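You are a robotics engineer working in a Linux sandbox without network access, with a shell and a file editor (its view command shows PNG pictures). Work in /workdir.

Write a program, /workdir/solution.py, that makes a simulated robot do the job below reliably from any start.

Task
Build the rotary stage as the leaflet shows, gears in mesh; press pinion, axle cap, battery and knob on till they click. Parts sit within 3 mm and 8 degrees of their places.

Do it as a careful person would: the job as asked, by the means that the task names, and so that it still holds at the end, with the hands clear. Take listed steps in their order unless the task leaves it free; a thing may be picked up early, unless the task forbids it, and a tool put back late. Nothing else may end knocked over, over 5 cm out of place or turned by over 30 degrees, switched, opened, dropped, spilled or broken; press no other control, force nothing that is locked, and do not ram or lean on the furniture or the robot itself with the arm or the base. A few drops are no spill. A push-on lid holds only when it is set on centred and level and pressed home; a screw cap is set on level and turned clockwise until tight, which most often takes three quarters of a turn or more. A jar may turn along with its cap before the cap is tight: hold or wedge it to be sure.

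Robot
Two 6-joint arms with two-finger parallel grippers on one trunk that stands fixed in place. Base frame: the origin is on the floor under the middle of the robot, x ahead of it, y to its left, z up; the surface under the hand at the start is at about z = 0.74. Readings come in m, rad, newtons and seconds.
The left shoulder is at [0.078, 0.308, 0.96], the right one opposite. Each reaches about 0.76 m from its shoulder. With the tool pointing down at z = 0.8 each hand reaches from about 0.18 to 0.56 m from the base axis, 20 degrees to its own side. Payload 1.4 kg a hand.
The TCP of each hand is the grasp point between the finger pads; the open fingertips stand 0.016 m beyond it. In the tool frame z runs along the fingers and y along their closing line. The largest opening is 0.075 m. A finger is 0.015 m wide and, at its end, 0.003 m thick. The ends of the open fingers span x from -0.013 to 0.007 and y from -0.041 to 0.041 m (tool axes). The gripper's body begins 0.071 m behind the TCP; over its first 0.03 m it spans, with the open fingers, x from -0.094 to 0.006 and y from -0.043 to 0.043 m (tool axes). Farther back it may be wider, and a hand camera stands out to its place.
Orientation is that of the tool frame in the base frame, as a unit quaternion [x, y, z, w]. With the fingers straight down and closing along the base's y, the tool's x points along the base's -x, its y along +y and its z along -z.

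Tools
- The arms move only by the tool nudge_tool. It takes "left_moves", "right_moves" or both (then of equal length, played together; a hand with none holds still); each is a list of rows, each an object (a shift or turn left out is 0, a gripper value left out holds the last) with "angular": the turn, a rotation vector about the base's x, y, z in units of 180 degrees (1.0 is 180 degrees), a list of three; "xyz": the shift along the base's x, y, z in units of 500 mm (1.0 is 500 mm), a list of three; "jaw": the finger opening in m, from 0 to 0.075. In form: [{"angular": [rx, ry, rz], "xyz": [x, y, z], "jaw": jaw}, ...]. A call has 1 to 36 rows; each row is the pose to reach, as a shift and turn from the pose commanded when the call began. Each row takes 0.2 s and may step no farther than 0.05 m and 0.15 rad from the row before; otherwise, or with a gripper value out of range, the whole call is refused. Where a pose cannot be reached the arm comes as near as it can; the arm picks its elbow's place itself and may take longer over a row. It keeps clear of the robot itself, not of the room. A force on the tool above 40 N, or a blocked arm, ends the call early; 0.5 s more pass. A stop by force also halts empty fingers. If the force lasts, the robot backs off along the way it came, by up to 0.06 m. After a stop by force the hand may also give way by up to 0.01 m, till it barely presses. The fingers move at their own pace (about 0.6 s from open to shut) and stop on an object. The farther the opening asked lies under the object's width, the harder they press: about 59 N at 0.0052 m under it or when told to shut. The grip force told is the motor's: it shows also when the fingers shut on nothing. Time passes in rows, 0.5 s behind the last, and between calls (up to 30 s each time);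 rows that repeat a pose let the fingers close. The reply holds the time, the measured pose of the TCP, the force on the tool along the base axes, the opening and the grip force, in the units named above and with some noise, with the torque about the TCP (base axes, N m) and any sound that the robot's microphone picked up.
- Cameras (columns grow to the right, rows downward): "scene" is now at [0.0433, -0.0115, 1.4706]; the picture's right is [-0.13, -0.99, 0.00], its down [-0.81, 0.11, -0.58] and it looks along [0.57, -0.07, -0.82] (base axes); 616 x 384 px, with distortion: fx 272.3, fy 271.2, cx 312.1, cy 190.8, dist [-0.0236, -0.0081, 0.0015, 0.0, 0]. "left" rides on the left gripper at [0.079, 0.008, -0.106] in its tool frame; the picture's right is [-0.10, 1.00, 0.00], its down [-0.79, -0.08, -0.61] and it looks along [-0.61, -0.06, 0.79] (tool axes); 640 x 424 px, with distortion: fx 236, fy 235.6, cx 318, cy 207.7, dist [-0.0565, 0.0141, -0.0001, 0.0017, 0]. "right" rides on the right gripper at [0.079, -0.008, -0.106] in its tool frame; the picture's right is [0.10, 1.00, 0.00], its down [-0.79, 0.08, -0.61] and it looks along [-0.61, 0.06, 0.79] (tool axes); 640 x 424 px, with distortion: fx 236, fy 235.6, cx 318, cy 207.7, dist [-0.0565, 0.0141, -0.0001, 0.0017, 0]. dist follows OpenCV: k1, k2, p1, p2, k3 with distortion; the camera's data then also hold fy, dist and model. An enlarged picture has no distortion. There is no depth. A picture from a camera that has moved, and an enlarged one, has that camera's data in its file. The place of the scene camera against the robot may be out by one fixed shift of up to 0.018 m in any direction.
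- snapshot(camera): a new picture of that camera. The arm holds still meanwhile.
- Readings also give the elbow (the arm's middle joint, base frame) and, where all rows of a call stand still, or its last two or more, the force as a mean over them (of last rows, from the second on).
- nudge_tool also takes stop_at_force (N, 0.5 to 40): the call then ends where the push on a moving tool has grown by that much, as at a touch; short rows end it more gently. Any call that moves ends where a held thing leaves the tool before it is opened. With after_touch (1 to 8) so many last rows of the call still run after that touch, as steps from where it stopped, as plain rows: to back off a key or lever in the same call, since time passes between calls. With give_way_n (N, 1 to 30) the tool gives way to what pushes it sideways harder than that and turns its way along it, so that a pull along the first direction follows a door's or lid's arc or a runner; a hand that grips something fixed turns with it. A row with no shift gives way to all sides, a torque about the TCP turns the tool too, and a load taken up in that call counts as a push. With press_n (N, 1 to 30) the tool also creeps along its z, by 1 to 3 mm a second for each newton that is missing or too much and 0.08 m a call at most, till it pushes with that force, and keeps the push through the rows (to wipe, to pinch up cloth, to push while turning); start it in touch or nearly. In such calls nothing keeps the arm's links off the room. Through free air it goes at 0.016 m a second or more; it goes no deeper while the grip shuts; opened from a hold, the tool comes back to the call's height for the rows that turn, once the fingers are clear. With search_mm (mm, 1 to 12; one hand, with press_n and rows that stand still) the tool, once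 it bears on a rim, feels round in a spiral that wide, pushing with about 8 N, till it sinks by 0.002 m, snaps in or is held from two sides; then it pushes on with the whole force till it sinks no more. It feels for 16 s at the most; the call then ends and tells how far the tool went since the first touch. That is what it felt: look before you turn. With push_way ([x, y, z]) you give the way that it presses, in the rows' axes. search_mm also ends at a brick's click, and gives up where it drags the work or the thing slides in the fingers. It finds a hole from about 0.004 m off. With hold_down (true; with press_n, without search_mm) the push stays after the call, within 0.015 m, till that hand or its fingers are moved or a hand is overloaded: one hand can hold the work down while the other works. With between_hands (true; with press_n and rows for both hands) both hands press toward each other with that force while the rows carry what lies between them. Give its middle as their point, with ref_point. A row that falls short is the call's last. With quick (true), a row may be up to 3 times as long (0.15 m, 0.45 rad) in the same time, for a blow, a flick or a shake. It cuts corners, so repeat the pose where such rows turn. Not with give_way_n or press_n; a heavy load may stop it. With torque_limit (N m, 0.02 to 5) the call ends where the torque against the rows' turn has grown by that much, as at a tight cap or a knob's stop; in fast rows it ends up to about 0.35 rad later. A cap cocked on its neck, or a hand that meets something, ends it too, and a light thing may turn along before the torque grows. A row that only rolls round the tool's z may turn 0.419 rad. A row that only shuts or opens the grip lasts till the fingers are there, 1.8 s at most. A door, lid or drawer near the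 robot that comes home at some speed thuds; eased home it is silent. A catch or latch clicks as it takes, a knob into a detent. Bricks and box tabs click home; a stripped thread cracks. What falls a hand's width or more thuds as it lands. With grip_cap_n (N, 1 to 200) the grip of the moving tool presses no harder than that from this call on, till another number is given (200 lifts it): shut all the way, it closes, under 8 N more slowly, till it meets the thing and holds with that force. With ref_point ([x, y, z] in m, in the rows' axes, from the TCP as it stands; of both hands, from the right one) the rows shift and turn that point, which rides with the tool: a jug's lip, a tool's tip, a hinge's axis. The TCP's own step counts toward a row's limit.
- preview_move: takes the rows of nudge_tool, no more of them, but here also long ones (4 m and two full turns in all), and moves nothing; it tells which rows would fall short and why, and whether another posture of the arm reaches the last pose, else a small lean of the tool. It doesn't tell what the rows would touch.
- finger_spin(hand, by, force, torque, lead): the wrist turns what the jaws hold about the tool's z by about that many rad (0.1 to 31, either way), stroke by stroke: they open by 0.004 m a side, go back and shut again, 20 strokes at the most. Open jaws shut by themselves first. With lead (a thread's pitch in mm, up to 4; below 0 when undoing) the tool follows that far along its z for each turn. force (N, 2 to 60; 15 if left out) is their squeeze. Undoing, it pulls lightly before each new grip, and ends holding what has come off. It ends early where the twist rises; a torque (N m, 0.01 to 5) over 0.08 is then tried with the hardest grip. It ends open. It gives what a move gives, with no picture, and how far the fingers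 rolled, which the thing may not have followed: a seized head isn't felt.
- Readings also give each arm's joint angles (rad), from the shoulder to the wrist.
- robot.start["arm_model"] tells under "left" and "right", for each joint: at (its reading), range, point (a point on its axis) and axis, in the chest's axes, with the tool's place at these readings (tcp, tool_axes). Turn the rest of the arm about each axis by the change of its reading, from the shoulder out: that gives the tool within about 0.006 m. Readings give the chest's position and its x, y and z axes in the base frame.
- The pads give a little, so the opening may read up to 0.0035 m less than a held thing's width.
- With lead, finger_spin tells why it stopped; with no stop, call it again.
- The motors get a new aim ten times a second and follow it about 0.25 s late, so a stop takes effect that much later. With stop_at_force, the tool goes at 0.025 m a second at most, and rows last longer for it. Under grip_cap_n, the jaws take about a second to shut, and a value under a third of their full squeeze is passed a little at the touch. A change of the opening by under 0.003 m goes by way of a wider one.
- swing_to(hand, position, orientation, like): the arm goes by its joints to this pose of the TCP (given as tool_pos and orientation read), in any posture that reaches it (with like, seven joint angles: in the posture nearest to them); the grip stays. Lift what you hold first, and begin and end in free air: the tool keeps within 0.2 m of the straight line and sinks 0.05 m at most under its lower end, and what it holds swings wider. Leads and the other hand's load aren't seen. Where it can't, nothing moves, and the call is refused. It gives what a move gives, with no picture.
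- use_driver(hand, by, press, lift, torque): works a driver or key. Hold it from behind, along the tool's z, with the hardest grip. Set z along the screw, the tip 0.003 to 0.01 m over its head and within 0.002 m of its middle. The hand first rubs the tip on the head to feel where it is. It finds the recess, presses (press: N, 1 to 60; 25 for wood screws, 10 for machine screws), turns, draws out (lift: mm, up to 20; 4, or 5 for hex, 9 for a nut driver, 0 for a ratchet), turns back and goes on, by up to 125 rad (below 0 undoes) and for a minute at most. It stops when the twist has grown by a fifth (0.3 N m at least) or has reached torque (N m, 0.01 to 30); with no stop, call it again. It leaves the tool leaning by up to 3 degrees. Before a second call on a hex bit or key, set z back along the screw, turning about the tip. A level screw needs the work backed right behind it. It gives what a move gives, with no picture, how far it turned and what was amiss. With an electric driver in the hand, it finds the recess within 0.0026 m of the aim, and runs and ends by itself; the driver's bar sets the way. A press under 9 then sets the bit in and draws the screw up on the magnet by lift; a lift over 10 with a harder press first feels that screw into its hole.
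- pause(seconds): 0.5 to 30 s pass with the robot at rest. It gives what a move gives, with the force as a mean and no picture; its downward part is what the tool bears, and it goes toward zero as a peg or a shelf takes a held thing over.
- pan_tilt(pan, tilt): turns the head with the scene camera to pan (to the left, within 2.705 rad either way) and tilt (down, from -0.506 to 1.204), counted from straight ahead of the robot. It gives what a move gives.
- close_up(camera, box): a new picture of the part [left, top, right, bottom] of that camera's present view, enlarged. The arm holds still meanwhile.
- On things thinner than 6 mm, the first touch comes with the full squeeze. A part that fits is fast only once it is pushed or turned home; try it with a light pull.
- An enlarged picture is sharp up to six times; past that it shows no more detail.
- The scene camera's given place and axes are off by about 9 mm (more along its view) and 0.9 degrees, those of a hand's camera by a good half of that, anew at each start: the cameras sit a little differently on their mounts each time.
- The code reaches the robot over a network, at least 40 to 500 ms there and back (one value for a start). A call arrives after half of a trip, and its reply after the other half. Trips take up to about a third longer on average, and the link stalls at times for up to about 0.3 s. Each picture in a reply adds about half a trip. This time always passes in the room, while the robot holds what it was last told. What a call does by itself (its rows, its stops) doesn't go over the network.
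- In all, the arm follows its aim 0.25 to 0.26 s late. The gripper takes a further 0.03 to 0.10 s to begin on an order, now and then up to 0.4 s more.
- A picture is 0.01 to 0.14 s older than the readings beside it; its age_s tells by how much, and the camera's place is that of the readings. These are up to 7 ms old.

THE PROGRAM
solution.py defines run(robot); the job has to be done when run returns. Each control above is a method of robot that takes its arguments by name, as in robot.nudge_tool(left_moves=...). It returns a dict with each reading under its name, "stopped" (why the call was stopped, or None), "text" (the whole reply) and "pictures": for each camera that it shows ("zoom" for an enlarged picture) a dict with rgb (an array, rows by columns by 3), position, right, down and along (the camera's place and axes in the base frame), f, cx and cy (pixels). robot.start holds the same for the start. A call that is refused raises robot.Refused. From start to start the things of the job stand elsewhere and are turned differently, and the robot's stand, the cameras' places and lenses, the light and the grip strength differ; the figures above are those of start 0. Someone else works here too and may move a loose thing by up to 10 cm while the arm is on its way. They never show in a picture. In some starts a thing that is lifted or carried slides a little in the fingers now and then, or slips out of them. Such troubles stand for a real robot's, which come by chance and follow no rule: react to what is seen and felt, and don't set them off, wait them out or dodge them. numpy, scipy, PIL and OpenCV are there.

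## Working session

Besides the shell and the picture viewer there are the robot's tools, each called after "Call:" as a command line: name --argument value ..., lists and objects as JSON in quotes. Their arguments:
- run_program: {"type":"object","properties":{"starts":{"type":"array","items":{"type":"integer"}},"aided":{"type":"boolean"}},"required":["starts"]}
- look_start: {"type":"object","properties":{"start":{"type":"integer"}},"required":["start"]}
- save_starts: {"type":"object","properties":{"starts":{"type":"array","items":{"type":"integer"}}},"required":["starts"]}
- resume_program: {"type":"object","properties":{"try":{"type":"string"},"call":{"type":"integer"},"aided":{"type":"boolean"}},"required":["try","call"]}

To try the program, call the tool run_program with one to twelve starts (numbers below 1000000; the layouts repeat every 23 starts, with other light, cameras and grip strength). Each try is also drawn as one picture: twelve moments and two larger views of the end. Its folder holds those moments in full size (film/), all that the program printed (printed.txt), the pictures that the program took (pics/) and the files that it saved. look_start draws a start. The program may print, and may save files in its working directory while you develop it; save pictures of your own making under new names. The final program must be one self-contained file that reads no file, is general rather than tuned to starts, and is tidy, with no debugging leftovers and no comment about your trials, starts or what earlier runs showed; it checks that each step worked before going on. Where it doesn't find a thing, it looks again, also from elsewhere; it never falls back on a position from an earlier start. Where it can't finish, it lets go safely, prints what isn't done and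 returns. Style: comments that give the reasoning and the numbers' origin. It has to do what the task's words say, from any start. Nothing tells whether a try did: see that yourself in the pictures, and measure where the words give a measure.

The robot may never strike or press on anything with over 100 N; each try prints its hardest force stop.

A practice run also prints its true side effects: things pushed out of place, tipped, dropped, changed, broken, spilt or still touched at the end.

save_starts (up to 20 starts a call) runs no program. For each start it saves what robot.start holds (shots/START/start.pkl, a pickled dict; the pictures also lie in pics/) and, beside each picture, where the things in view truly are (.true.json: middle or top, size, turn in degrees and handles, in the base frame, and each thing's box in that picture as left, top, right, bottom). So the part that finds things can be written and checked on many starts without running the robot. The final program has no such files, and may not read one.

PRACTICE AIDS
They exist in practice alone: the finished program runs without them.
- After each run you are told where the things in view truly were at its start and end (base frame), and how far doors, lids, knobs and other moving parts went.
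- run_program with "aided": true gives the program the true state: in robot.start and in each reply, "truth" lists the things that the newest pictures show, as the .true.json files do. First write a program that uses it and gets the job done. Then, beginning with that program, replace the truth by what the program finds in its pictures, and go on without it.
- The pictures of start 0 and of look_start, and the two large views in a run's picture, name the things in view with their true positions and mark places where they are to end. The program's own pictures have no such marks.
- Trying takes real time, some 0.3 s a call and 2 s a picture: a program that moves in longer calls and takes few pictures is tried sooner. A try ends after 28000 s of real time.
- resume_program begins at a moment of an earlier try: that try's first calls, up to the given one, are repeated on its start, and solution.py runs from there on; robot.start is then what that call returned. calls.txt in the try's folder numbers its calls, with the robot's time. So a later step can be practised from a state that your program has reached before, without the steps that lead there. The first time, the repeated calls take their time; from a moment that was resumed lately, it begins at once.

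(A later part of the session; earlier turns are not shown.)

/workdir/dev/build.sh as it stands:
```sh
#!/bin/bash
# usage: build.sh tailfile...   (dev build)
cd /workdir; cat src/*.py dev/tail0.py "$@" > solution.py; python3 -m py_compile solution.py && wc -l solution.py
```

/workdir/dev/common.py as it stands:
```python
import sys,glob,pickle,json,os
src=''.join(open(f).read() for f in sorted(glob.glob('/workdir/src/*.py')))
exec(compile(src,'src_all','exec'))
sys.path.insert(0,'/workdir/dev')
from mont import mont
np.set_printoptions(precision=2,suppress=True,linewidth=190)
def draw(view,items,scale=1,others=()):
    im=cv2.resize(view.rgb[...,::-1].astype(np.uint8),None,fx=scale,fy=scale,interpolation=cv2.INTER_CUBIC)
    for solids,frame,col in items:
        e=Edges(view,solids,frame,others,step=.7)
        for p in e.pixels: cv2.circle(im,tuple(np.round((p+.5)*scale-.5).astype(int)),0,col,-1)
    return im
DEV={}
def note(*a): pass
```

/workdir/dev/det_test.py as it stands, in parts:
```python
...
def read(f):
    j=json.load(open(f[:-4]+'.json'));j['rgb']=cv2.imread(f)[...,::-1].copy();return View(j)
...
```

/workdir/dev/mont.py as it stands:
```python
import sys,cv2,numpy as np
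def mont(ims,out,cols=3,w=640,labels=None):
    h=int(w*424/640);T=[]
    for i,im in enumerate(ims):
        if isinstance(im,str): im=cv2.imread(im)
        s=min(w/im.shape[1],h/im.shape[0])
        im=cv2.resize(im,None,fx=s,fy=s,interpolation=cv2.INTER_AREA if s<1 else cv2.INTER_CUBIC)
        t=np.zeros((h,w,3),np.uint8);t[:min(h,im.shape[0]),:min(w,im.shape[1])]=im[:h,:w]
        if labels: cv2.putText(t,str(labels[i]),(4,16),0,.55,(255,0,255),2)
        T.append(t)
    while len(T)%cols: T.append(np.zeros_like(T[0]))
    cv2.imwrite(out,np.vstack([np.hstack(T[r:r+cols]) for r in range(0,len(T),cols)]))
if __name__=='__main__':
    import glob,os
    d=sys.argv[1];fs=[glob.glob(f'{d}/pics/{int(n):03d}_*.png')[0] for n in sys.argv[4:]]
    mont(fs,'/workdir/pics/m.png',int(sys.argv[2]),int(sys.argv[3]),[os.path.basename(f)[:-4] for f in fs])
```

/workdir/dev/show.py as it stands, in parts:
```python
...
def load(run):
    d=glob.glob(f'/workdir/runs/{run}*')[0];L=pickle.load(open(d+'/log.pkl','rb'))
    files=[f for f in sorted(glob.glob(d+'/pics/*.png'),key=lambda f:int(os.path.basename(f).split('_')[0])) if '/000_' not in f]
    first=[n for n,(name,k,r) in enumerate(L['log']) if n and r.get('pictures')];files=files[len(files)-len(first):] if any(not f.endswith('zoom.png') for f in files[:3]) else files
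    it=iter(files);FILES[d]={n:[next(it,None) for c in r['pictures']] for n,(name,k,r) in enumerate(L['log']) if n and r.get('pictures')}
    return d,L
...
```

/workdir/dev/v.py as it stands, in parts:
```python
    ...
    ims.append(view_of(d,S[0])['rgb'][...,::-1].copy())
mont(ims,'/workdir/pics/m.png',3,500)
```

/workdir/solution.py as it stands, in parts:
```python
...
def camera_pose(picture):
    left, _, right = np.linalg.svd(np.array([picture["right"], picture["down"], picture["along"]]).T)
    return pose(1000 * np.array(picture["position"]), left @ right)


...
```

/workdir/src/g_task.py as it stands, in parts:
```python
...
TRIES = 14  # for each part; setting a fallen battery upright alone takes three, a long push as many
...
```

Call:
run_program --starts '[112,113,114,115,116,117,118,119,120,121,122]'

```text
start 112: the program ran to its end; ended at 676 s after 432 calls; force stops 0; side effects: none; picture: runs/040_start112/film.png
truly, at the start (base frame, m): roller post middle [0.378, 0.267, 0.764], turned -43.0 degrees; roller post middle [0.438, 0.472, 0.764], turned 123.0 degrees; roller post middle [0.376, 0.334, 0.764], turned -6.0 degrees; brass bush middle [0.648, 0.202, 0.752], turned -55.0 degrees; gear motor middle [0.327, -0.024, 0.756], turned 165.0 degrees; yellow idler gear middle [0.419, -0.09, 0.745], turned -82.0 degrees; blue drive gear middle [0.594, -0.112, 0.752], turned -40.0 degrees; stage platter middle [0.531, 0.332, 0.759], turned -78.0 degrees; red pinion middle [0.454, -0.231, 0.749], turned 140.0 degrees; axle cap middle [0.317, 0.168, 0.746], turned -51.0 degrees; stage battery middle [0.56, -0.209, 0.752], turned 173.0 degrees; speed knob middle [0.337, -0.21, 0.748], turned -151.0 degrees; stage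 base middle [0.468, 0.095, 0.767], turned -90.0 degrees; platter rest middle [0.531, 0.332, 0.75], turned -88.0 degrees
truly, at the end (base frame, m): roller post middle [0.416, 0.048, 0.776], turned 148.0 degrees; roller post middle [0.444, 0.161, 0.776], turned -17.0 degrees; roller post middle [0.538, 0.089, 0.776], turned 174.0 degrees; brass bush middle [0.468, 0.095, 0.764], turned -135.0 degrees; gear motor middle [0.465, 0.032, 0.768], turned 90.0 degrees; yellow idler gear middle [0.496, 0.048, 0.781], turned -30.0 degrees; blue drive gear middle [0.468, 0.095, 0.788], turned -30.0 degrees; stage platter middle [0.468, 0.096, 0.799], turned -90.0 degrees; red pinion middle [0.465, 0.032, 0.785], turned 18.0 degrees; axle cap middle [0.495, 0.048, 0.792], turned 100.0 degrees; stage battery middle [0.394, 0.123, 0.764], turned -90.0 degrees; speed knob middle [0.389, 0.016, 0.767], turned -120.0 degrees; beech test block middle [0.363, -0.645, 0.757], turned -85.0 degrees; bouillon box middle [0.463, -0.645, 0.756], turned -96.0 degrees; brown carton left bottom flap middle [0.373, -0.845, 0.748], turned to 0.0 degrees (shut 90.0, open 0.0); gelatin box middle [0.568, -0.645, 0.755], turned -82.0 degrees
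truly, parts that move: brown carton left bottom flap turns from 90 (shut) to 0 (open) degrees: 0 at the start, 0 to 0 on the way, 0 at the end
The rotary stage is built.

start 113: the program ran to its end; ended at 891 s after 469 calls; force stops 0; side effects: none; picture: runs/040_start113/film.png
truly, at the start (base frame, m): roller post middle [0.533, 0.381, 0.764], turned 15.0 degrees; roller post middle [0.394, 0.217, 0.764], turned 124.0 degrees; roller post middle [0.444, -0.142, 0.764], turned 112.0 degrees; brass bush middle [0.477, 0.278, 0.752], turned -80.0 degrees; gear motor middle [0.53, -0.299, 0.756], turned -13.0 degrees; yellow idler gear middle [0.474, -0.211, 0.745], turned 86.0 degrees; blue drive gear middle [0.752, -0.172, 0.752], turned 12.0 degrees; stage platter middle [0.628, 0.235, 0.759], turned -75.0 degrees; red pinion middle [0.716, -0.01, 0.749], turned 112.0 degrees; axle cap middle [0.405, -0.221, 0.746], turned 156.0 degrees; stage battery middle [0.593, -0.365, 0.752], turned -95.0 degrees; speed knob middle [0.427, 0.133, 0.748], turned -130.0 degrees; stage base middle [0.568, -0.005, 0.767], turned -90.0 degrees; platter rest middle [0.628, 0.235, 0.75], turned -85.0 degrees
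truly, at the end (base frame, m): roller post middle [0.516, -0.052, 0.776], turned -5.0 degrees; roller post middle [0.544, 0.061, 0.776], turned 114.0 degrees; roller post middle [0.638, -0.011, 0.776], turned 142.0 degrees; gear motor middle [0.566, -0.068, 0.768], turned -90.0 degrees; yellow idler gear middle [0.596, -0.052, 0.781], turned 90.0 degrees; blue drive gear middle [0.568, -0.005, 0.788], turned -15.0 degrees; stage platter middle [0.569, -0.005, 0.799], turned -90.0 degrees; red pinion middle [0.566, -0.068, 0.785], turned 90.0 degrees; axle cap middle [0.595, -0.052, 0.792], turned 177.0 degrees; stage battery middle [0.494, 0.023, 0.764], turned 90.0 degrees; speed knob middle [0.489, -0.084, 0.767], turned 160.0 degrees; beech test block middle [0.463, -0.745, 0.757], turned -85.0 degrees; bouillon box middle [0.563, -0.745, 0.756], turned -96.0 degrees
The rotary stage is built.

start 114: the program ran to its end; ended at 752 s after 444 calls; force stops 0; side effects: none; picture: runs/040_start114/film.png
truly, at the start (base frame, m): roller post middle [0.445, 0.437, 0.764], turned 79.0 degrees; roller post middle [0.366, 0.415, 0.764], turned -59.0 degrees; roller post middle [0.333, 0.223, 0.764], turned 100.0 degrees; brass bush middle [0.504, 0.413, 0.752], turned -32.0 degrees; gear motor middle [0.611, 0.015, 0.756], turned -128.0 degrees; yellow idler gear middle [0.537, -0.13, 0.745], turned 84.0 degrees; blue drive gear middle [0.71, -0.232, 0.752], turned 177.0 degrees; stage platter middle [0.524, 0.274, 0.759], turned -88.0 degrees; red pinion middle [0.627, -0.253, 0.749], turned -88.0 degrees; axle cap middle [0.36, -0.217, 0.746], turned 169.0 degrees; stage battery middle [0.499, -0.202, 0.752], turned 18.0 degrees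; speed knob middle [0.372, -0.118, 0.748], turned -121.0 degrees; platter rest middle [0.524, 0.274, 0.75], turned -98.0 degrees; stage base middle [0.468, 0.045, 0.767], turned -90.0 degrees; beech test block middle [0.363, -0.695, 0.757], turned -85.0 degrees; bouillon box middle [0.463, -0.695, 0.756], turned -96.0 degrees
truly, at the end (base frame, m): roller post middle [0.416, -0.002, 0.776], turned -31.0 degrees; roller post middle [0.537, 0.039, 0.776], turned 150.0 degrees; roller post middle [0.444, 0.111, 0.776], turned 70.0 degrees; brass bush middle [0.468, 0.045, 0.764], turned 58.0 degrees; gear motor middle [0.466, -0.017, 0.768], turned -90.0 degrees; yellow idler gear middle [0.495, -0.001, 0.781], turned -179.0 degrees; blue drive gear middle [0.468, 0.045, 0.788], turned 150.0 degrees; stage platter middle [0.468, 0.046, 0.799], turned -90.0 degrees; red pinion middle [0.466, -0.017, 0.785], turned -91.0 degrees; axle cap middle [0.495, -0.002, 0.792], turned 129.0 degrees; stage battery middle [0.394, 0.073, 0.764], turned 90.0 degrees; speed knob middle [0.389, -0.034, 0.767], turned 24.0 degrees; beech test block middle [0.363, -0.695, 0.757], turned -85.0 degrees; bouillon box middle [0.463, -0.695, 0.756], turned -96.0 degrees; gelatin box middle [0.568, -0.695, 0.755], turned -82.0 degrees
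truly, parts that move: brown carton left bottom flap turns from 90 (shut) to 0 (open) degrees: 0 at the start, 0 to 0 on the way, 0 at the end
the right camera doesn't show the idler where it was; looking again
the right arm was stopped on its way: stopped in row 11 (right hand): the held thing left the tool; the commanded pose is now the measured one; looking again
The rotary stage is built.

start 115: the program ran to its end; ended at 931 s after 467 calls; force stops 0; side effects: none; picture: runs/040_start115/film.png
truly, at the start (base frame, m): roller post middle [0.63, 0.14, 0.764], turned -64.0 degrees; roller post middle [0.622, 0.21, 0.764], turned -38.0 degrees; roller post middle [0.418, 0.05, 0.764], turned 88.0 degrees; brass bush middle [0.471, 0.072, 0.752], turned -160.0 degrees; gear motor middle [0.645, -0.221, 0.756], turned 33.0 degrees; yellow idler gear middle [0.42, -0.473, 0.745], turned -40.0 degrees; blue drive gear middle [0.373, -0.362, 0.752], turned -147.0 degrees; stage platter middle [0.718, 0.006, 0.759], turned -111.0 degrees; red pinion middle [0.352, -0.252, 0.749], turned -120.0 degrees; axle cap middle [0.274, -0.094, 0.746], turned -44.0 degrees; stage battery middle [0.255, -0.32, 0.752], turned -20.0 degrees; speed knob middle [0.233, -0.182, 0.748], turned -50.0 degrees; stage base middle [0.469, -0.122, 0.767], turned -135.0 degrees; rotary stage leaflet middle [0.709, -0.389, 0.873], turned -134.0 degrees
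truly, at the end (base frame, m): roller post middle [0.399, -0.119, 0.776], turned -144.0 degrees; roller post middle [0.514, -0.177, 0.776], turned -152.0 degrees; brass bush middle [0.469, -0.122, 0.764], turned 91.0 degrees; gear motor middle [0.422, -0.165, 0.768], turned 45.0 degrees; yellow idler gear middle [0.454, -0.175, 0.781], turned 15.0 degrees; blue drive gear middle [0.469, -0.123, 0.788], turned 149.0 degrees; stage platter middle [0.47, -0.123, 0.799], turned -135.0 degrees; red pinion middle [0.422, -0.165, 0.785], turned -99.0 degrees; stage battery middle [0.436, -0.05, 0.764], turned 45.0 degrees; speed knob middle [0.357, -0.122, 0.767], turned 112.0 degrees; gelatin box middle [0.016, -0.716, 0.755], turned -127.0 degrees
The rotary stage is built.

start 116: the program ran to its end; ended at 832 s after 437 calls; force stops 0; side effects: none; picture: runs/040_start116/film.png
truly, at the start (base frame, m): roller post middle [0.305, 0.264, 0.764], turned 5.0 degrees; roller post middle [0.311, 0.437, 0.764], turned -68.0 degrees; roller post middle [0.632, 0.115, 0.764], turned 12.0 degrees; brass bush middle [0.601, 0.059, 0.752], turned 165.0 degrees; gear motor middle [0.31, 0.203, 0.756], turned -130.0 degrees; yellow idler gear middle [0.418, -0.249, 0.745], turned 39.0 degrees; blue drive gear middle [0.601, -0.109, 0.752], turned 179.0 degrees; stage platter middle [0.483, 0.347, 0.759], turned -92.0 degrees; red pinion middle [0.546, -0.268, 0.749], turned 111.0 degrees; axle cap middle [0.655, 0.004, 0.746], turned 31.0 degrees; stage battery middle [0.346, -0.139, 0.752], turned -94.0 degrees; speed knob middle [0.325, 0.143, 0.748], turned -63.0 degrees; stage base middle [0.468, 0.095, 0.767], turned -90.0 degrees;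 beech test block middle [0.363, -0.645, 0.757], turned -85.0 degrees; bouillon box middle [0.463, -0.645, 0.756], turned -96.0 degrees; platter rest middle [0.483, 0.347, 0.75], turned -102.0 degrees
truly, at the end (base frame, m): roller post middle [0.537, 0.089, 0.776], turned -85.0 degrees; roller post middle [0.444, 0.161, 0.776], turned -148.0 degrees; roller post middle [0.416, 0.048, 0.776], turned -28.0 degrees; brass bush middle [0.468, 0.095, 0.764], turned 109.0 degrees; gear motor middle [0.465, 0.033, 0.768], turned -90.0 degrees; yellow idler gear middle [0.495, 0.048, 0.781], turned 90.0 degrees; blue drive gear middle [0.468, 0.095, 0.788], turned -150.0 degrees; stage platter middle [0.469, 0.096, 0.799], turned -90.0 degrees; red pinion middle [0.465, 0.033, 0.785], turned 161.0 degrees; axle cap middle [0.495, 0.048, 0.792], turned -8.0 degrees; stage battery middle [0.394, 0.123, 0.764], turned -90.0 degrees; speed knob middle [0.389, 0.016, 0.767], turned -164.0 degrees; beech test block middle [0.363, -0.645, 0.757], turned -85.0 degrees; bouillon box middle [0.463, -0.645, 0.756], turned -96.0 degrees; platter rest middle [0.483, 0.347, 0.75], turned -102.0 degrees; brown carton left bottom flap middle [0.373, -0.845, 0.748], turned to 0.0 degrees (shut 90.0, open 0.0)
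truly, parts that move: brown carton left bottom flap turns from 90 (shut) to 0 (open) degrees: 0 at the start, 0 to 0 on the way, 0 at the end
The rotary stage is built.

start 117: the program ran to its end; ended at 822 s after 455 calls; force stops 0; side effects: none; picture: runs/040_start117/film.png
truly, at the start (base frame, m): roller post middle [0.284, 0.302, 0.764], turned -124.0 degrees; roller post middle [0.477, 0.398, 0.764], turned -80.0 degrees; roller post middle [0.382, 0.182, 0.764], turned 64.0 degrees; brass bush middle [0.369, 0.294, 0.752], turned 89.0 degrees; gear motor middle [0.322, 0.073, 0.756], turned 1.0 degrees; yellow idler gear middle [0.64, -0.387, 0.745], turned -28.0 degrees; blue drive gear middle [0.553, -0.188, 0.752], turned 53.0 degrees; stage platter middle [0.523, 0.222, 0.759], turned -98.0 degrees; red pinion middle [0.38, -0.212, 0.749], turned 106.0 degrees; axle cap middle [0.337, -0.078, 0.746], turned -145.0 degrees; stage battery middle [0.69, -0.292, 0.752], turned 109.0 degrees; speed knob middle [0.468, -0.225, 0.748], turned 99.0 degrees; platter rest middle [0.523, 0.222, 0.75], turned -108.0 degrees; stage base middle [0.468, -0.005, 0.767], turned -90.0 degrees; beech test block middle [0.363, -0.745, 0.757], turned -85.0 degrees; bouillon box middle [0.463, -0.745, 0.756], turned -96.0 degrees
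truly, at the end (base frame, m): roller post middle [0.538, -0.011, 0.776], turned 156.0 degrees; roller post middle [0.444, 0.061, 0.776], turned -60.0 degrees; roller post middle [0.416, -0.052, 0.776], turned 3.0 degrees; brass bush middle [0.468, -0.005, 0.764], turned 107.0 degrees; gear motor middle [0.466, -0.067, 0.768], turned -90.0 degrees; yellow idler gear middle [0.495, -0.052, 0.781], turned 0.0 degrees; blue drive gear middle [0.468, -0.005, 0.788], turned 74.0 degrees; stage platter middle [0.468, -0.005, 0.799], turned -90.0 degrees; red pinion middle [0.466, -0.067, 0.785], turned 126.0 degrees; axle cap middle [0.495, -0.052, 0.792], turned 25.0 degrees; stage battery middle [0.394, 0.023, 0.764], turned 90.0 degrees; speed knob middle [0.389, -0.084, 0.767], turned 84.0 degrees; beech test block middle [0.363, -0.745, 0.757], turned -85.0 degrees; bouillon box middle [0.463, -0.745, 0.756], turned -96.0 degrees
the right camera doesn't show the knob where it was; looking again
The rotary stage is built.

start 118: the program ran to its end; ended at 839 s after 465 calls; force stops 0; side effects: none; picture: runs/040_start118/film.png
truly, at the start (base frame, m): roller post middle [0.366, 0.209, 0.764], turned 36.0 degrees; roller post middle [0.35, 0.273, 0.764], turned -36.0 degrees; roller post middle [0.621, 0.09, 0.764], turned -165.0 degrees; brass bush middle [0.484, 0.376, 0.752], turned -75.0 degrees; gear motor middle [0.419, 0.168, 0.756], turned -141.0 degrees; yellow idler gear middle [0.336, -0.233, 0.745], turned -159.0 degrees; blue drive gear middle [0.633, -0.303, 0.752], turned -90.0 degrees; stage platter middle [0.558, 0.244, 0.759], turned -93.0 degrees; red pinion middle [0.484, -0.159, 0.749], turned 110.0 degrees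; axle cap middle [0.378, -0.151, 0.746], turned 136.0 degrees; stage battery middle [0.63, -0.034, 0.752], turned 81.0 degrees; speed knob middle [0.49, -0.218, 0.748], turned 122.0 degrees; stage base middle [0.468, -0.005, 0.767], turned -90.0 degrees; platter rest middle [0.558, 0.244, 0.75], turned -103.0 degrees
truly, at the end (base frame, m): roller post middle [0.538, -0.011, 0.776], turned 68.0 degrees; roller post middle [0.444, 0.06, 0.776], turned -5.0 degrees; roller post middle [0.416, -0.052, 0.776], turned 155.0 degrees; brass bush middle [0.468, -0.005, 0.764], turned 65.0 degrees; gear motor middle [0.466, -0.068, 0.768], turned -90.0 degrees; yellow idler gear middle [0.495, -0.052, 0.781], turned -120.0 degrees; blue drive gear middle [0.468, -0.005, 0.788], turned -105.0 degrees; stage platter middle [0.469, -0.005, 0.799], turned -90.0 degrees; red pinion middle [0.466, -0.068, 0.785], turned 126.0 degrees; axle cap middle [0.495, -0.052, 0.792], turned 166.0 degrees; stage battery middle [0.394, 0.023, 0.764], turned 90.0 degrees; speed knob middle [0.389, -0.084, 0.767], turned 64.0 degrees; beech test block middle [0.363, -0.745, 0.757], turned -85.0 degrees; bouillon box middle [0.463, -0.745, 0.756], turned -96.0 degrees
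the left camera doesn't show the bush where it was; looking again
The rotary stage is built.

start 119: the program ran to its end; ended at 733 s after 424 calls; force stops 0; side effects: none; picture: runs/040_start119/film.png
truly, at the start (base frame, m): roller post middle [0.471, 0.331, 0.764], turned -149.0 degrees; roller post middle [0.303, 0.234, 0.764], turned 120.0 degrees; roller post middle [0.358, 0.324, 0.764], turned -82.0 degrees; brass bush middle [0.429, 0.39, 0.752], turned 118.0 degrees; gear motor middle [0.309, -0.149, 0.756], turned 125.0 degrees; yellow idler gear middle [0.665, -0.263, 0.745], turned 156.0 degrees; blue drive gear middle [0.533, -0.285, 0.752], turned 113.0 degrees; stage platter middle [0.465, 0.177, 0.759], turned -77.0 degrees; red pinion middle [0.362, -0.316, 0.749], turned 176.0 degrees; axle cap middle [0.316, -0.033, 0.746], turned -15.0 degrees; stage battery middle [0.38, -0.373, 0.752], turned -163.0 degrees; speed knob middle [0.609, -0.164, 0.748], turned 45.0 degrees; stage base middle [0.468, -0.055, 0.767], turned -90.0 degrees; platter rest middle [0.465, 0.177, 0.75], turned -87.0 degrees
truly, at the end (base frame, m): roller post middle [0.444, 0.011, 0.776], turned -109.0 degrees; roller post middle [0.538, -0.06, 0.776], turned 50.0 degrees; roller post middle [0.416, -0.101, 0.776], turned -41.0 degrees; brass bush middle [0.468, -0.054, 0.764], turned 161.0 degrees; gear motor middle [0.466, -0.117, 0.768], turned 90.0 degrees; yellow idler gear middle [0.495, -0.102, 0.781], turned 180.0 degrees; blue drive gear middle [0.468, -0.055, 0.788], turned 135.0 degrees; stage platter middle [0.469, -0.054, 0.799], turned -90.0 degrees; red pinion middle [0.466, -0.117, 0.785], turned 162.0 degrees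; axle cap middle [0.495, -0.102, 0.792], turned -113.0 degrees; stage battery middle [0.394, -0.027, 0.764], turned -90.0 degrees; speed knob middle [0.389, -0.134, 0.767], turned 17.0 degrees; beech test block middle [0.363, -0.795, 0.757], turned -85.0 degrees; bouillon box middle [0.463, -0.795, 0.756], turned -96.0 degrees
The rotary stage is built.

start 120: the program ran to its end; ended at 766 s after 469 calls; force stops 0; side effects: none; picture: runs/040_start120/film.png
truly, at the start (base frame, m): roller post middle [0.433, 0.255, 0.764], turned 151.0 degrees; roller post middle [0.436, 0.399, 0.764], turned 91.0 degrees; roller post middle [0.389, 0.183, 0.764], turned -22.0 degrees; brass bush middle [0.393, 0.299, 0.752], turned 139.0 degrees; gear motor middle [0.348, -0.08, 0.756], turned 18.0 degrees; yellow idler gear middle [0.669, -0.199, 0.745], turned -54.0 degrees; blue drive gear middle [0.5, -0.316, 0.752], turned 162.0 degrees; stage platter middle [0.585, 0.275, 0.759], turned -77.0 degrees; red pinion middle [0.397, -0.16, 0.749], turned -106.0 degrees; axle cap middle [0.642, -0.253, 0.746], turned -75.0 degrees; stage battery middle [0.747, -0.264, 0.752], turned 60.0 degrees; speed knob middle [0.587, -0.166, 0.748], turned 141.0 degrees; beech test block middle [0.413, -0.695, 0.757], turned -85.0 degrees; stage base middle [0.518, 0.045, 0.767], turned -90.0 degrees; bouillon box middle [0.513, -0.695, 0.756], turned -96.0 degrees; platter rest middle [0.585, 0.275, 0.75], turned -87.0 degrees
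truly, at the end (base frame, m): roller post middle [0.466, -0.002, 0.776], turned 121.0 degrees; roller post middle [0.495, 0.111, 0.776], turned 172.0 degrees; roller post middle [0.588, 0.039, 0.776], turned -12.0 degrees; brass bush middle [0.518, 0.045, 0.764], turned 129.0 degrees; gear motor middle [0.516, -0.017, 0.768], turned -90.0 degrees; yellow idler gear middle [0.545, -0.001, 0.781], turned -60.0 degrees; blue drive gear middle [0.518, 0.045, 0.788], turned -150.0 degrees; stage platter middle [0.519, 0.045, 0.799], turned -90.0 degrees; red pinion middle [0.516, -0.017, 0.785], turned -54.0 degrees; axle cap middle [0.545, -0.002, 0.792], turned -45.0 degrees; stage battery middle [0.444, 0.073, 0.764], turned 90.0 degrees; speed knob middle [0.439, -0.034, 0.767], turned 112.0 degrees; beech test block middle [0.413, -0.695, 0.757], turned -85.0 degrees; bouillon box middle [0.513, -0.695, 0.756], turned -96.0 degrees
the right camera doesn't show the idler where it was; looking again
The rotary stage is built.

start 121: the program ran to its end; ended at 731 s after 441 calls; force stops 0; side effects: none; picture: runs/040_start121/film.png
truly, at the start (base frame, m): roller post middle [0.345, 0.207, 0.764], turned 172.0 degrees; roller post middle [0.433, 0.462, 0.764], turned -48.0 degrees; roller post middle [0.296, 0.214, 0.764], turned -152.0 degrees; brass bush middle [0.31, 0.048, 0.752], turned 162.0 degrees; gear motor middle [0.578, -0.278, 0.756], turned 113.0 degrees; yellow idler gear middle [0.329, -0.066, 0.745], turned -180.0 degrees; blue drive gear middle [0.586, -0.128, 0.752], turned -139.0 degrees; stage platter middle [0.491, 0.294, 0.759], turned -81.0 degrees; red pinion middle [0.382, -0.284, 0.749], turned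 -126.0 degrees; axle cap middle [0.621, -0.008, 0.746], turned 33.0 degrees; stage battery middle [0.447, -0.188, 0.752], turned 114.0 degrees; speed knob middle [0.341, -0.138, 0.748], turned 148.0 degrees; platter rest middle [0.491, 0.294, 0.75], turned -91.0 degrees; stage base middle [0.468, 0.045, 0.767], turned -90.0 degrees
truly, at the end (base frame, m): roller post middle [0.538, 0.039, 0.776], turned -128.0 degrees; roller post middle [0.416, -0.002, 0.776], turned 152.0 degrees; roller post middle [0.444, 0.111, 0.776], turned 118.0 degrees; brass bush middle [0.468, 0.045, 0.764], turned -158.0 degrees; gear motor middle [0.466, -0.017, 0.768], turned 90.0 degrees; yellow idler gear middle [0.495, -0.002, 0.781], turned 60.0 degrees; blue drive gear middle [0.468, 0.045, 0.788], turned -45.0 degrees; stage platter middle [0.468, 0.046, 0.799], turned -90.0 degrees; red pinion middle [0.466, -0.017, 0.785], turned 18.0 degrees; axle cap middle [0.495, -0.002, 0.792], turned -27.0 degrees; stage battery middle [0.394, 0.073, 0.764], turned -90.0 degrees; speed knob middle [0.389, -0.034, 0.767], turned 47.0 degrees; beech test block middle [0.363, -0.695, 0.757], turned -85.0 degrees; bouillon box middle [0.463, -0.695, 0.756], turned -96.0 degrees; platter rest middle [0.491, 0.294, 0.75], turned -91.0 degrees; gelatin box middle [0.568, -0.695, 0.755], turned -82.0 degrees
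the right camera doesn't show the gear where it was; looking again
The rotary stage is built.

start 122: the program ran to its end; ended at 685 s after 432 calls; force stops 0; side effects: none; picture: runs/040_start122/film.png
truly, at the start (base frame, m): roller post middle [0.293, 0.248, 0.764], turned 128.0 degrees; roller post middle [0.638, 0.023, 0.764], turned -168.0 degrees; roller post middle [0.404, 0.276, 0.764], turned 176.0 degrees; brass bush middle [0.404, 0.087, 0.752], turned 85.0 degrees; gear motor middle [0.331, -0.192, 0.756], turned 26.0 degrees; yellow idler gear middle [0.413, -0.454, 0.745], turned 61.0 degrees; blue drive gear middle [0.548, -0.252, 0.752], turned 170.0 degrees; stage platter middle [0.548, 0.175, 0.759], turned -84.0 degrees; axle cap middle [0.417, -0.373, 0.746], turned 124.0 degrees; stage battery middle [0.418, -0.29, 0.752], turned 96.0 degrees; speed knob middle [0.528, -0.327, 0.748], turned -32.0 degrees; stage base middle [0.468, -0.055, 0.767], turned -90.0 degrees; platter rest middle [0.548, 0.175, 0.75], turned -94.0 degrees
truly, at the end (base frame, m): roller post middle [0.538, -0.061, 0.776], turned 59.0 degrees; roller post middle [0.416, -0.102, 0.776], turned 142.0 degrees; roller post middle [0.444, 0.011, 0.776], turned -124.0 degrees; brass bush middle [0.468, -0.055, 0.764], turned 72.0 degrees; gear motor middle [0.466, -0.118, 0.768], turned 90.0 degrees; yellow idler gear middle [0.495, -0.102, 0.781], turned 90.0 degrees; blue drive gear middle [0.468, -0.055, 0.788], turned -165.0 degrees; stage platter middle [0.469, -0.054, 0.799], turned -90.0 degrees; axle cap middle [0.495, -0.102, 0.792], turned 54.0 degrees; stage battery middle [0.394, -0.027, 0.764], turned -90.0 degrees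; speed knob middle [0.389, -0.134, 0.767], turned 146.0 degrees; beech test block middle [0.363, -0.795, 0.757], turned -85.0 degrees; bouillon box middle [0.463, -0.795, 0.756], turned -96.0 degrees
The rotary stage is built.
```

```bash
cd /workdir && cmp solution.py runs/040_start122/solution.py && cp solution.py dev/clean_039.py; cat > /tmp/e40.txt <<'E'
112 468 95 -90;416 48 776;444 161 776;538 89 776;468 95 764;465 32 768 90;496 48 781 -30;468 95 788 -30;468 96 799 -90;465 32 785 18;495 48 792;394 123 764 -90;389 16 767
113 568 -5 -90;516 -52 776;544 61 776;638 -11 776;;566 -68 768 -90;596 -52 781 90;568 -5 788 -15;569 -5 799 -90;566 -68 785 90;595 -52 792;494 23 764 90;489 -84 767
114 468 45 -90;416 -2 776;537 39 776;444 111 776;468 45 764;466 -17 768 -90;495 -1 781 -179;468 45 788 150;468 46 799 -90;466 -17 785 -91;495 -2 792;394 73 764 90;389 -34 767
115 469 -122 -135;399 -119 776;514 -177 776;;469 -122 764;422 -165 768 45;454 -175 781 15;469 -123 788 149;470 -123 799 -135;422 -165 785 -99;;436 -50 764 45;357 -122 767
116 468 95 -90;537 89 776;444 161 776;416 48 776;468 95 764;465 33 768 -90;495 48 781 90;468 95 788 -150;469 96 799 -90;465 33 785 161;495 48 792;394 123 764 -90;389 16 767
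117 468 -5 -90;538 -11 776;444 61 776;416 -52 776;468 -5 764;466 -67 768 -90;495 -52 781 0;468 -5 788 74;468 -5 799 -90;466 -67 785 126;495 -52 792;394 23 764 90;389 -84 767
118 468 -5 -90;538 -11 776;444 60 776;416 -52 776;468 -5 764;466 -68 768 -90;495 -52 781 -120;468 -5 788 -105;469 -5 799 -90;466 -68 785 126;495 -52 792;394 23 764 90;389 -84 767
119 468 -55 -90;444 11 776;538 -60 776;416 -101 776;468 -54 764;466 -117 768 90;495 -102 781 180;468 -55 788 135;469 -54 799 -90;466 -117 785 162;495 -102 792;394 -27 764 -90;389 -134 767
120 518 45 -90;466 -2 776;495 111 776;588 39 776;518 45 764;516 -17 768 -90;545 -1 781 -60;518 45 788 -150;519 45 799 -90;516 -17 785 -54;545 -2 792;444 73 764 90;439 -34 767
121 468 45 -90;538 39 776;416 -2 776;444 111 776;468 45 764;466 -17 768 90;495 -2 781 60;468 45 788 -45;468 46 799 -90;466 -17 785 18;495 -2 792;394 73 764 -90;389 -34 767
122 468 -55 -90;538 -61 776;416 -102 776;444 11 776;468 -55 764;466 -118 768 90;495 -102 781 90;468 -55 788 -165;469 -54 799 -90;;495 -102 792;394 -27 764 -90;389 -134 767
E
cd dev; sed -i "s/    mesh=\[/    yaw.setdefault('pinion',np.nan);mesh=[/" ends.py; python3 ends.py /tmp/e40.txt; cat > t45.py <<'E'
"""the head's picture of the stage at the last survey before the platter"""
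from common import *
ims=[]
for run in sys.argv[1:]:
    fs=sorted(glob.glob(f'/workdir/runs/{run}/pics/*zoom.png'),key=lambda f:int(os.path.basename(f).split('_')[0]))
    J=[json.load(open(f[:-4]+'.json')) for f in fs];head=[j['position'][2]>1.3 for j in J]
    k=max(i for i in range(1,len(fs)-5) if all(head[i:i+5]) and not head[i-1])
    im=cv2.imread(fs[k]);cv2.putText(im,run,(8,28),0,.9,(0,0,255),2);ims.append(im)
mont(ims,'/workdir/pics/m.png',2,800)
E
python3 t45.py 039_start102 039_start107 040_start115 040_start122
```

```text
112 worst 1.0 mm (platter) turn 0 gears off [0.0, 0.0, 0.0] mesh (pitches) [0. 0.] hidden []
113 worst 1.0 mm (platter) turn 0 gears off [0.0, 0.0, 0.0] mesh (pitches) [0. 0.] hidden ['bush']
114 worst 1.0 mm (platter) turn 0 gears off [-1.0, 1.0, 0.0] mesh (pitches) [0.01 0.03] hidden []
115 worst 1.4 mm (platter) turn 0 gears off [0.0, 0.0, -1.0] mesh (pitches) [ 0.   -0.07] hidden ['post', 'cap']
116 worst 1.4 mm (platter) turn 0 gears off [-1.0, 0.0, 0.0] mesh (pitches) [-0.03  0.  ] hidden []
117 worst 0.6 mm (pinion) turn 0 gears off [0.0, 0.0, -1.0] mesh (pitches) [ 0.   -0.07] hidden []
118 worst 1.0 mm (platter) turn 0 gears off [0.0, 0.0, 0.0] mesh (pitches) [0. 0.] hidden []
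119 worst 1.4 mm (platter) turn 0 gears off [0.0, 0.0, 0.0] mesh (pitches) [0. 0.] hidden []
120 worst 1.0 mm (platter) turn 0 gears off [0.0, 0.0, 0.0] mesh (pitches) [0. 0.] hidden []
121 worst 1.0 mm (platter) turn 0 gears off [0.0, 0.0, 0.0] mesh (pitches) [0. 0.] hidden []
122 worst 1.4 mm (platter) turn 0 gears off [nan, 0.0, 0.0] mesh (pitches) [nan  0.] hidden ['pinion']
```

View /workdir/pics/m.png

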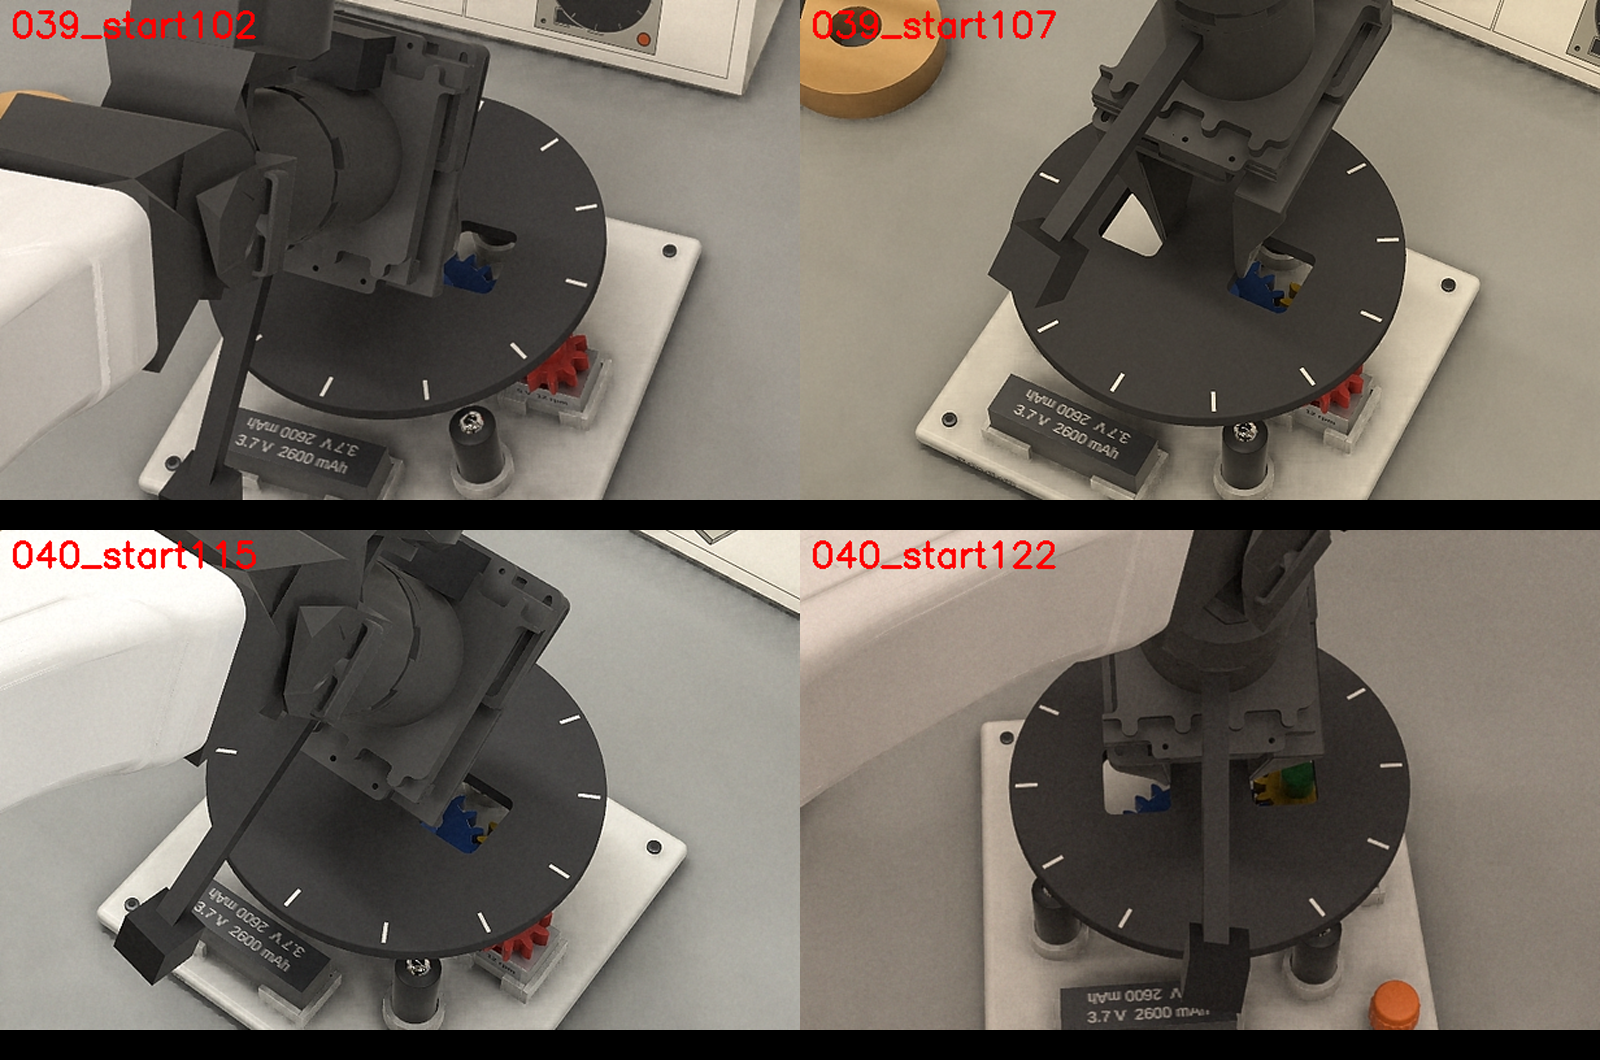

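```bash
cd /workdir/dev && python3 - <<'E'
s=open('t45.py').read()
s=s.replace("k=max(i for i in range(1,len(fs)-5) if all(head[i:i+5]) and not head[i-1])","k=sorted(i for i in range(1,len(fs)-5) if all(head[i:i+5]) and not head[i-1])[-2]")
open('t45.py','w').write(s)
E
python3 t45.py 039_start102 039_start107 040_start115 040_start122
```

```text
(no output)
```

View /workdir/pics/m.png

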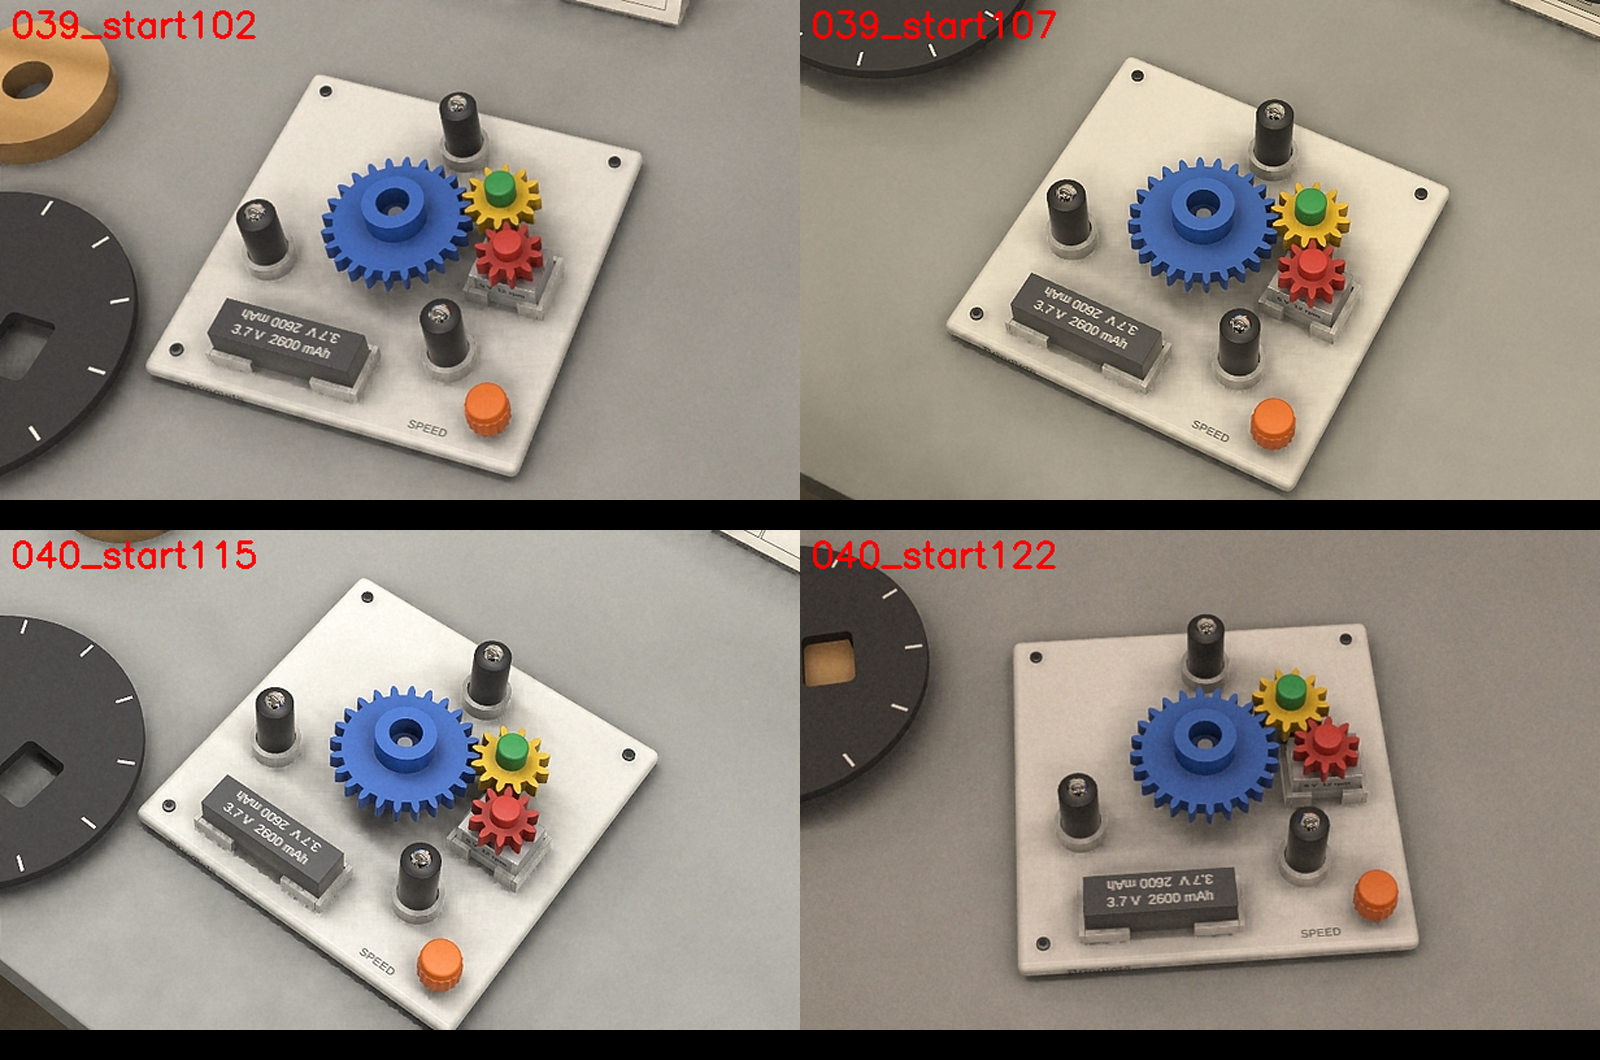

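```bash
cd /workdir/dev && cat > t46.py <<'E'
"""the first hand picture after each survey"""
from common import *
ims=[]
for run in sys.argv[2:]:
    fs=sorted(glob.glob(f'/workdir/runs/{run}/pics/*zoom.png'),key=lambda f:int(os.path.basename(f).split('_')[0]))
    J=[json.load(open(f[:-4]+'.json')) for f in fs];head=[j['position'][2]>1.3 for j in J]
    ks=[i for i in range(14,len(fs)) if not head[i] and all(head[i-5:i])]
    for k in ks[:int(sys.argv[1])]:
        im=cv2.imread(fs[k]);cv2.putText(im,run[-3:]+' '+os.path.basename(fs[k])[:3],(8,50),0,1.8,(0,0,255),3);ims.append(im)
mont(ims,'/workdir/pics/m.png',8,215)
E
python3 t46.py 16 039_start105 039_start108 040_start114
```

```text
(no output)
```

View /workdir/pics/m.png

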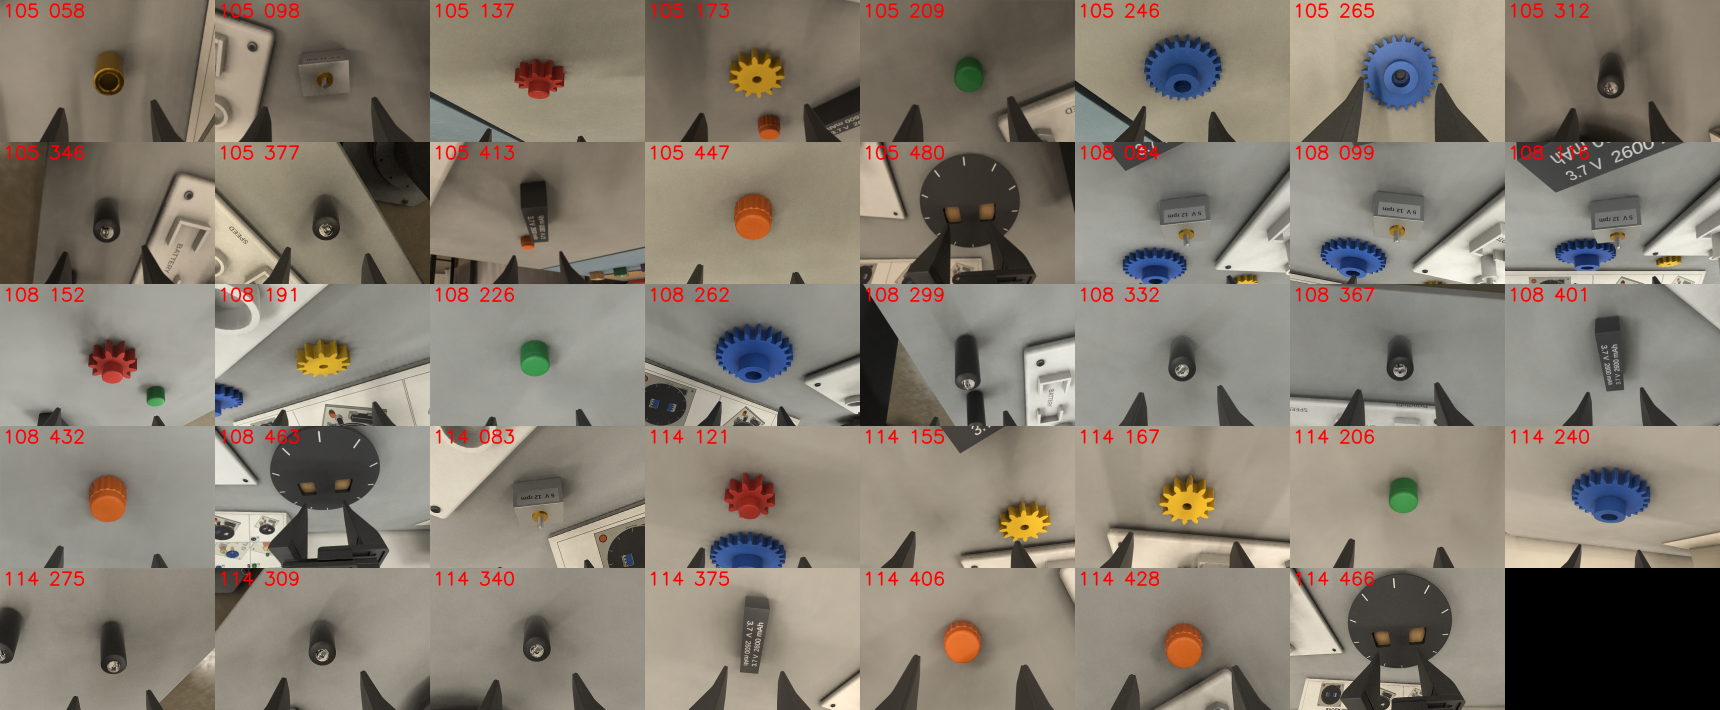

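```bash
cd /workdir
cat > /tmp/t.py <<'E'
ONLY=('bush','motor');DROPS={};SHARE=(0.45,0.9);TRIES=6
E
dev/build.sh dev/tail_drop.py /tmp/t.py
```

```text
2230 solution.py
```

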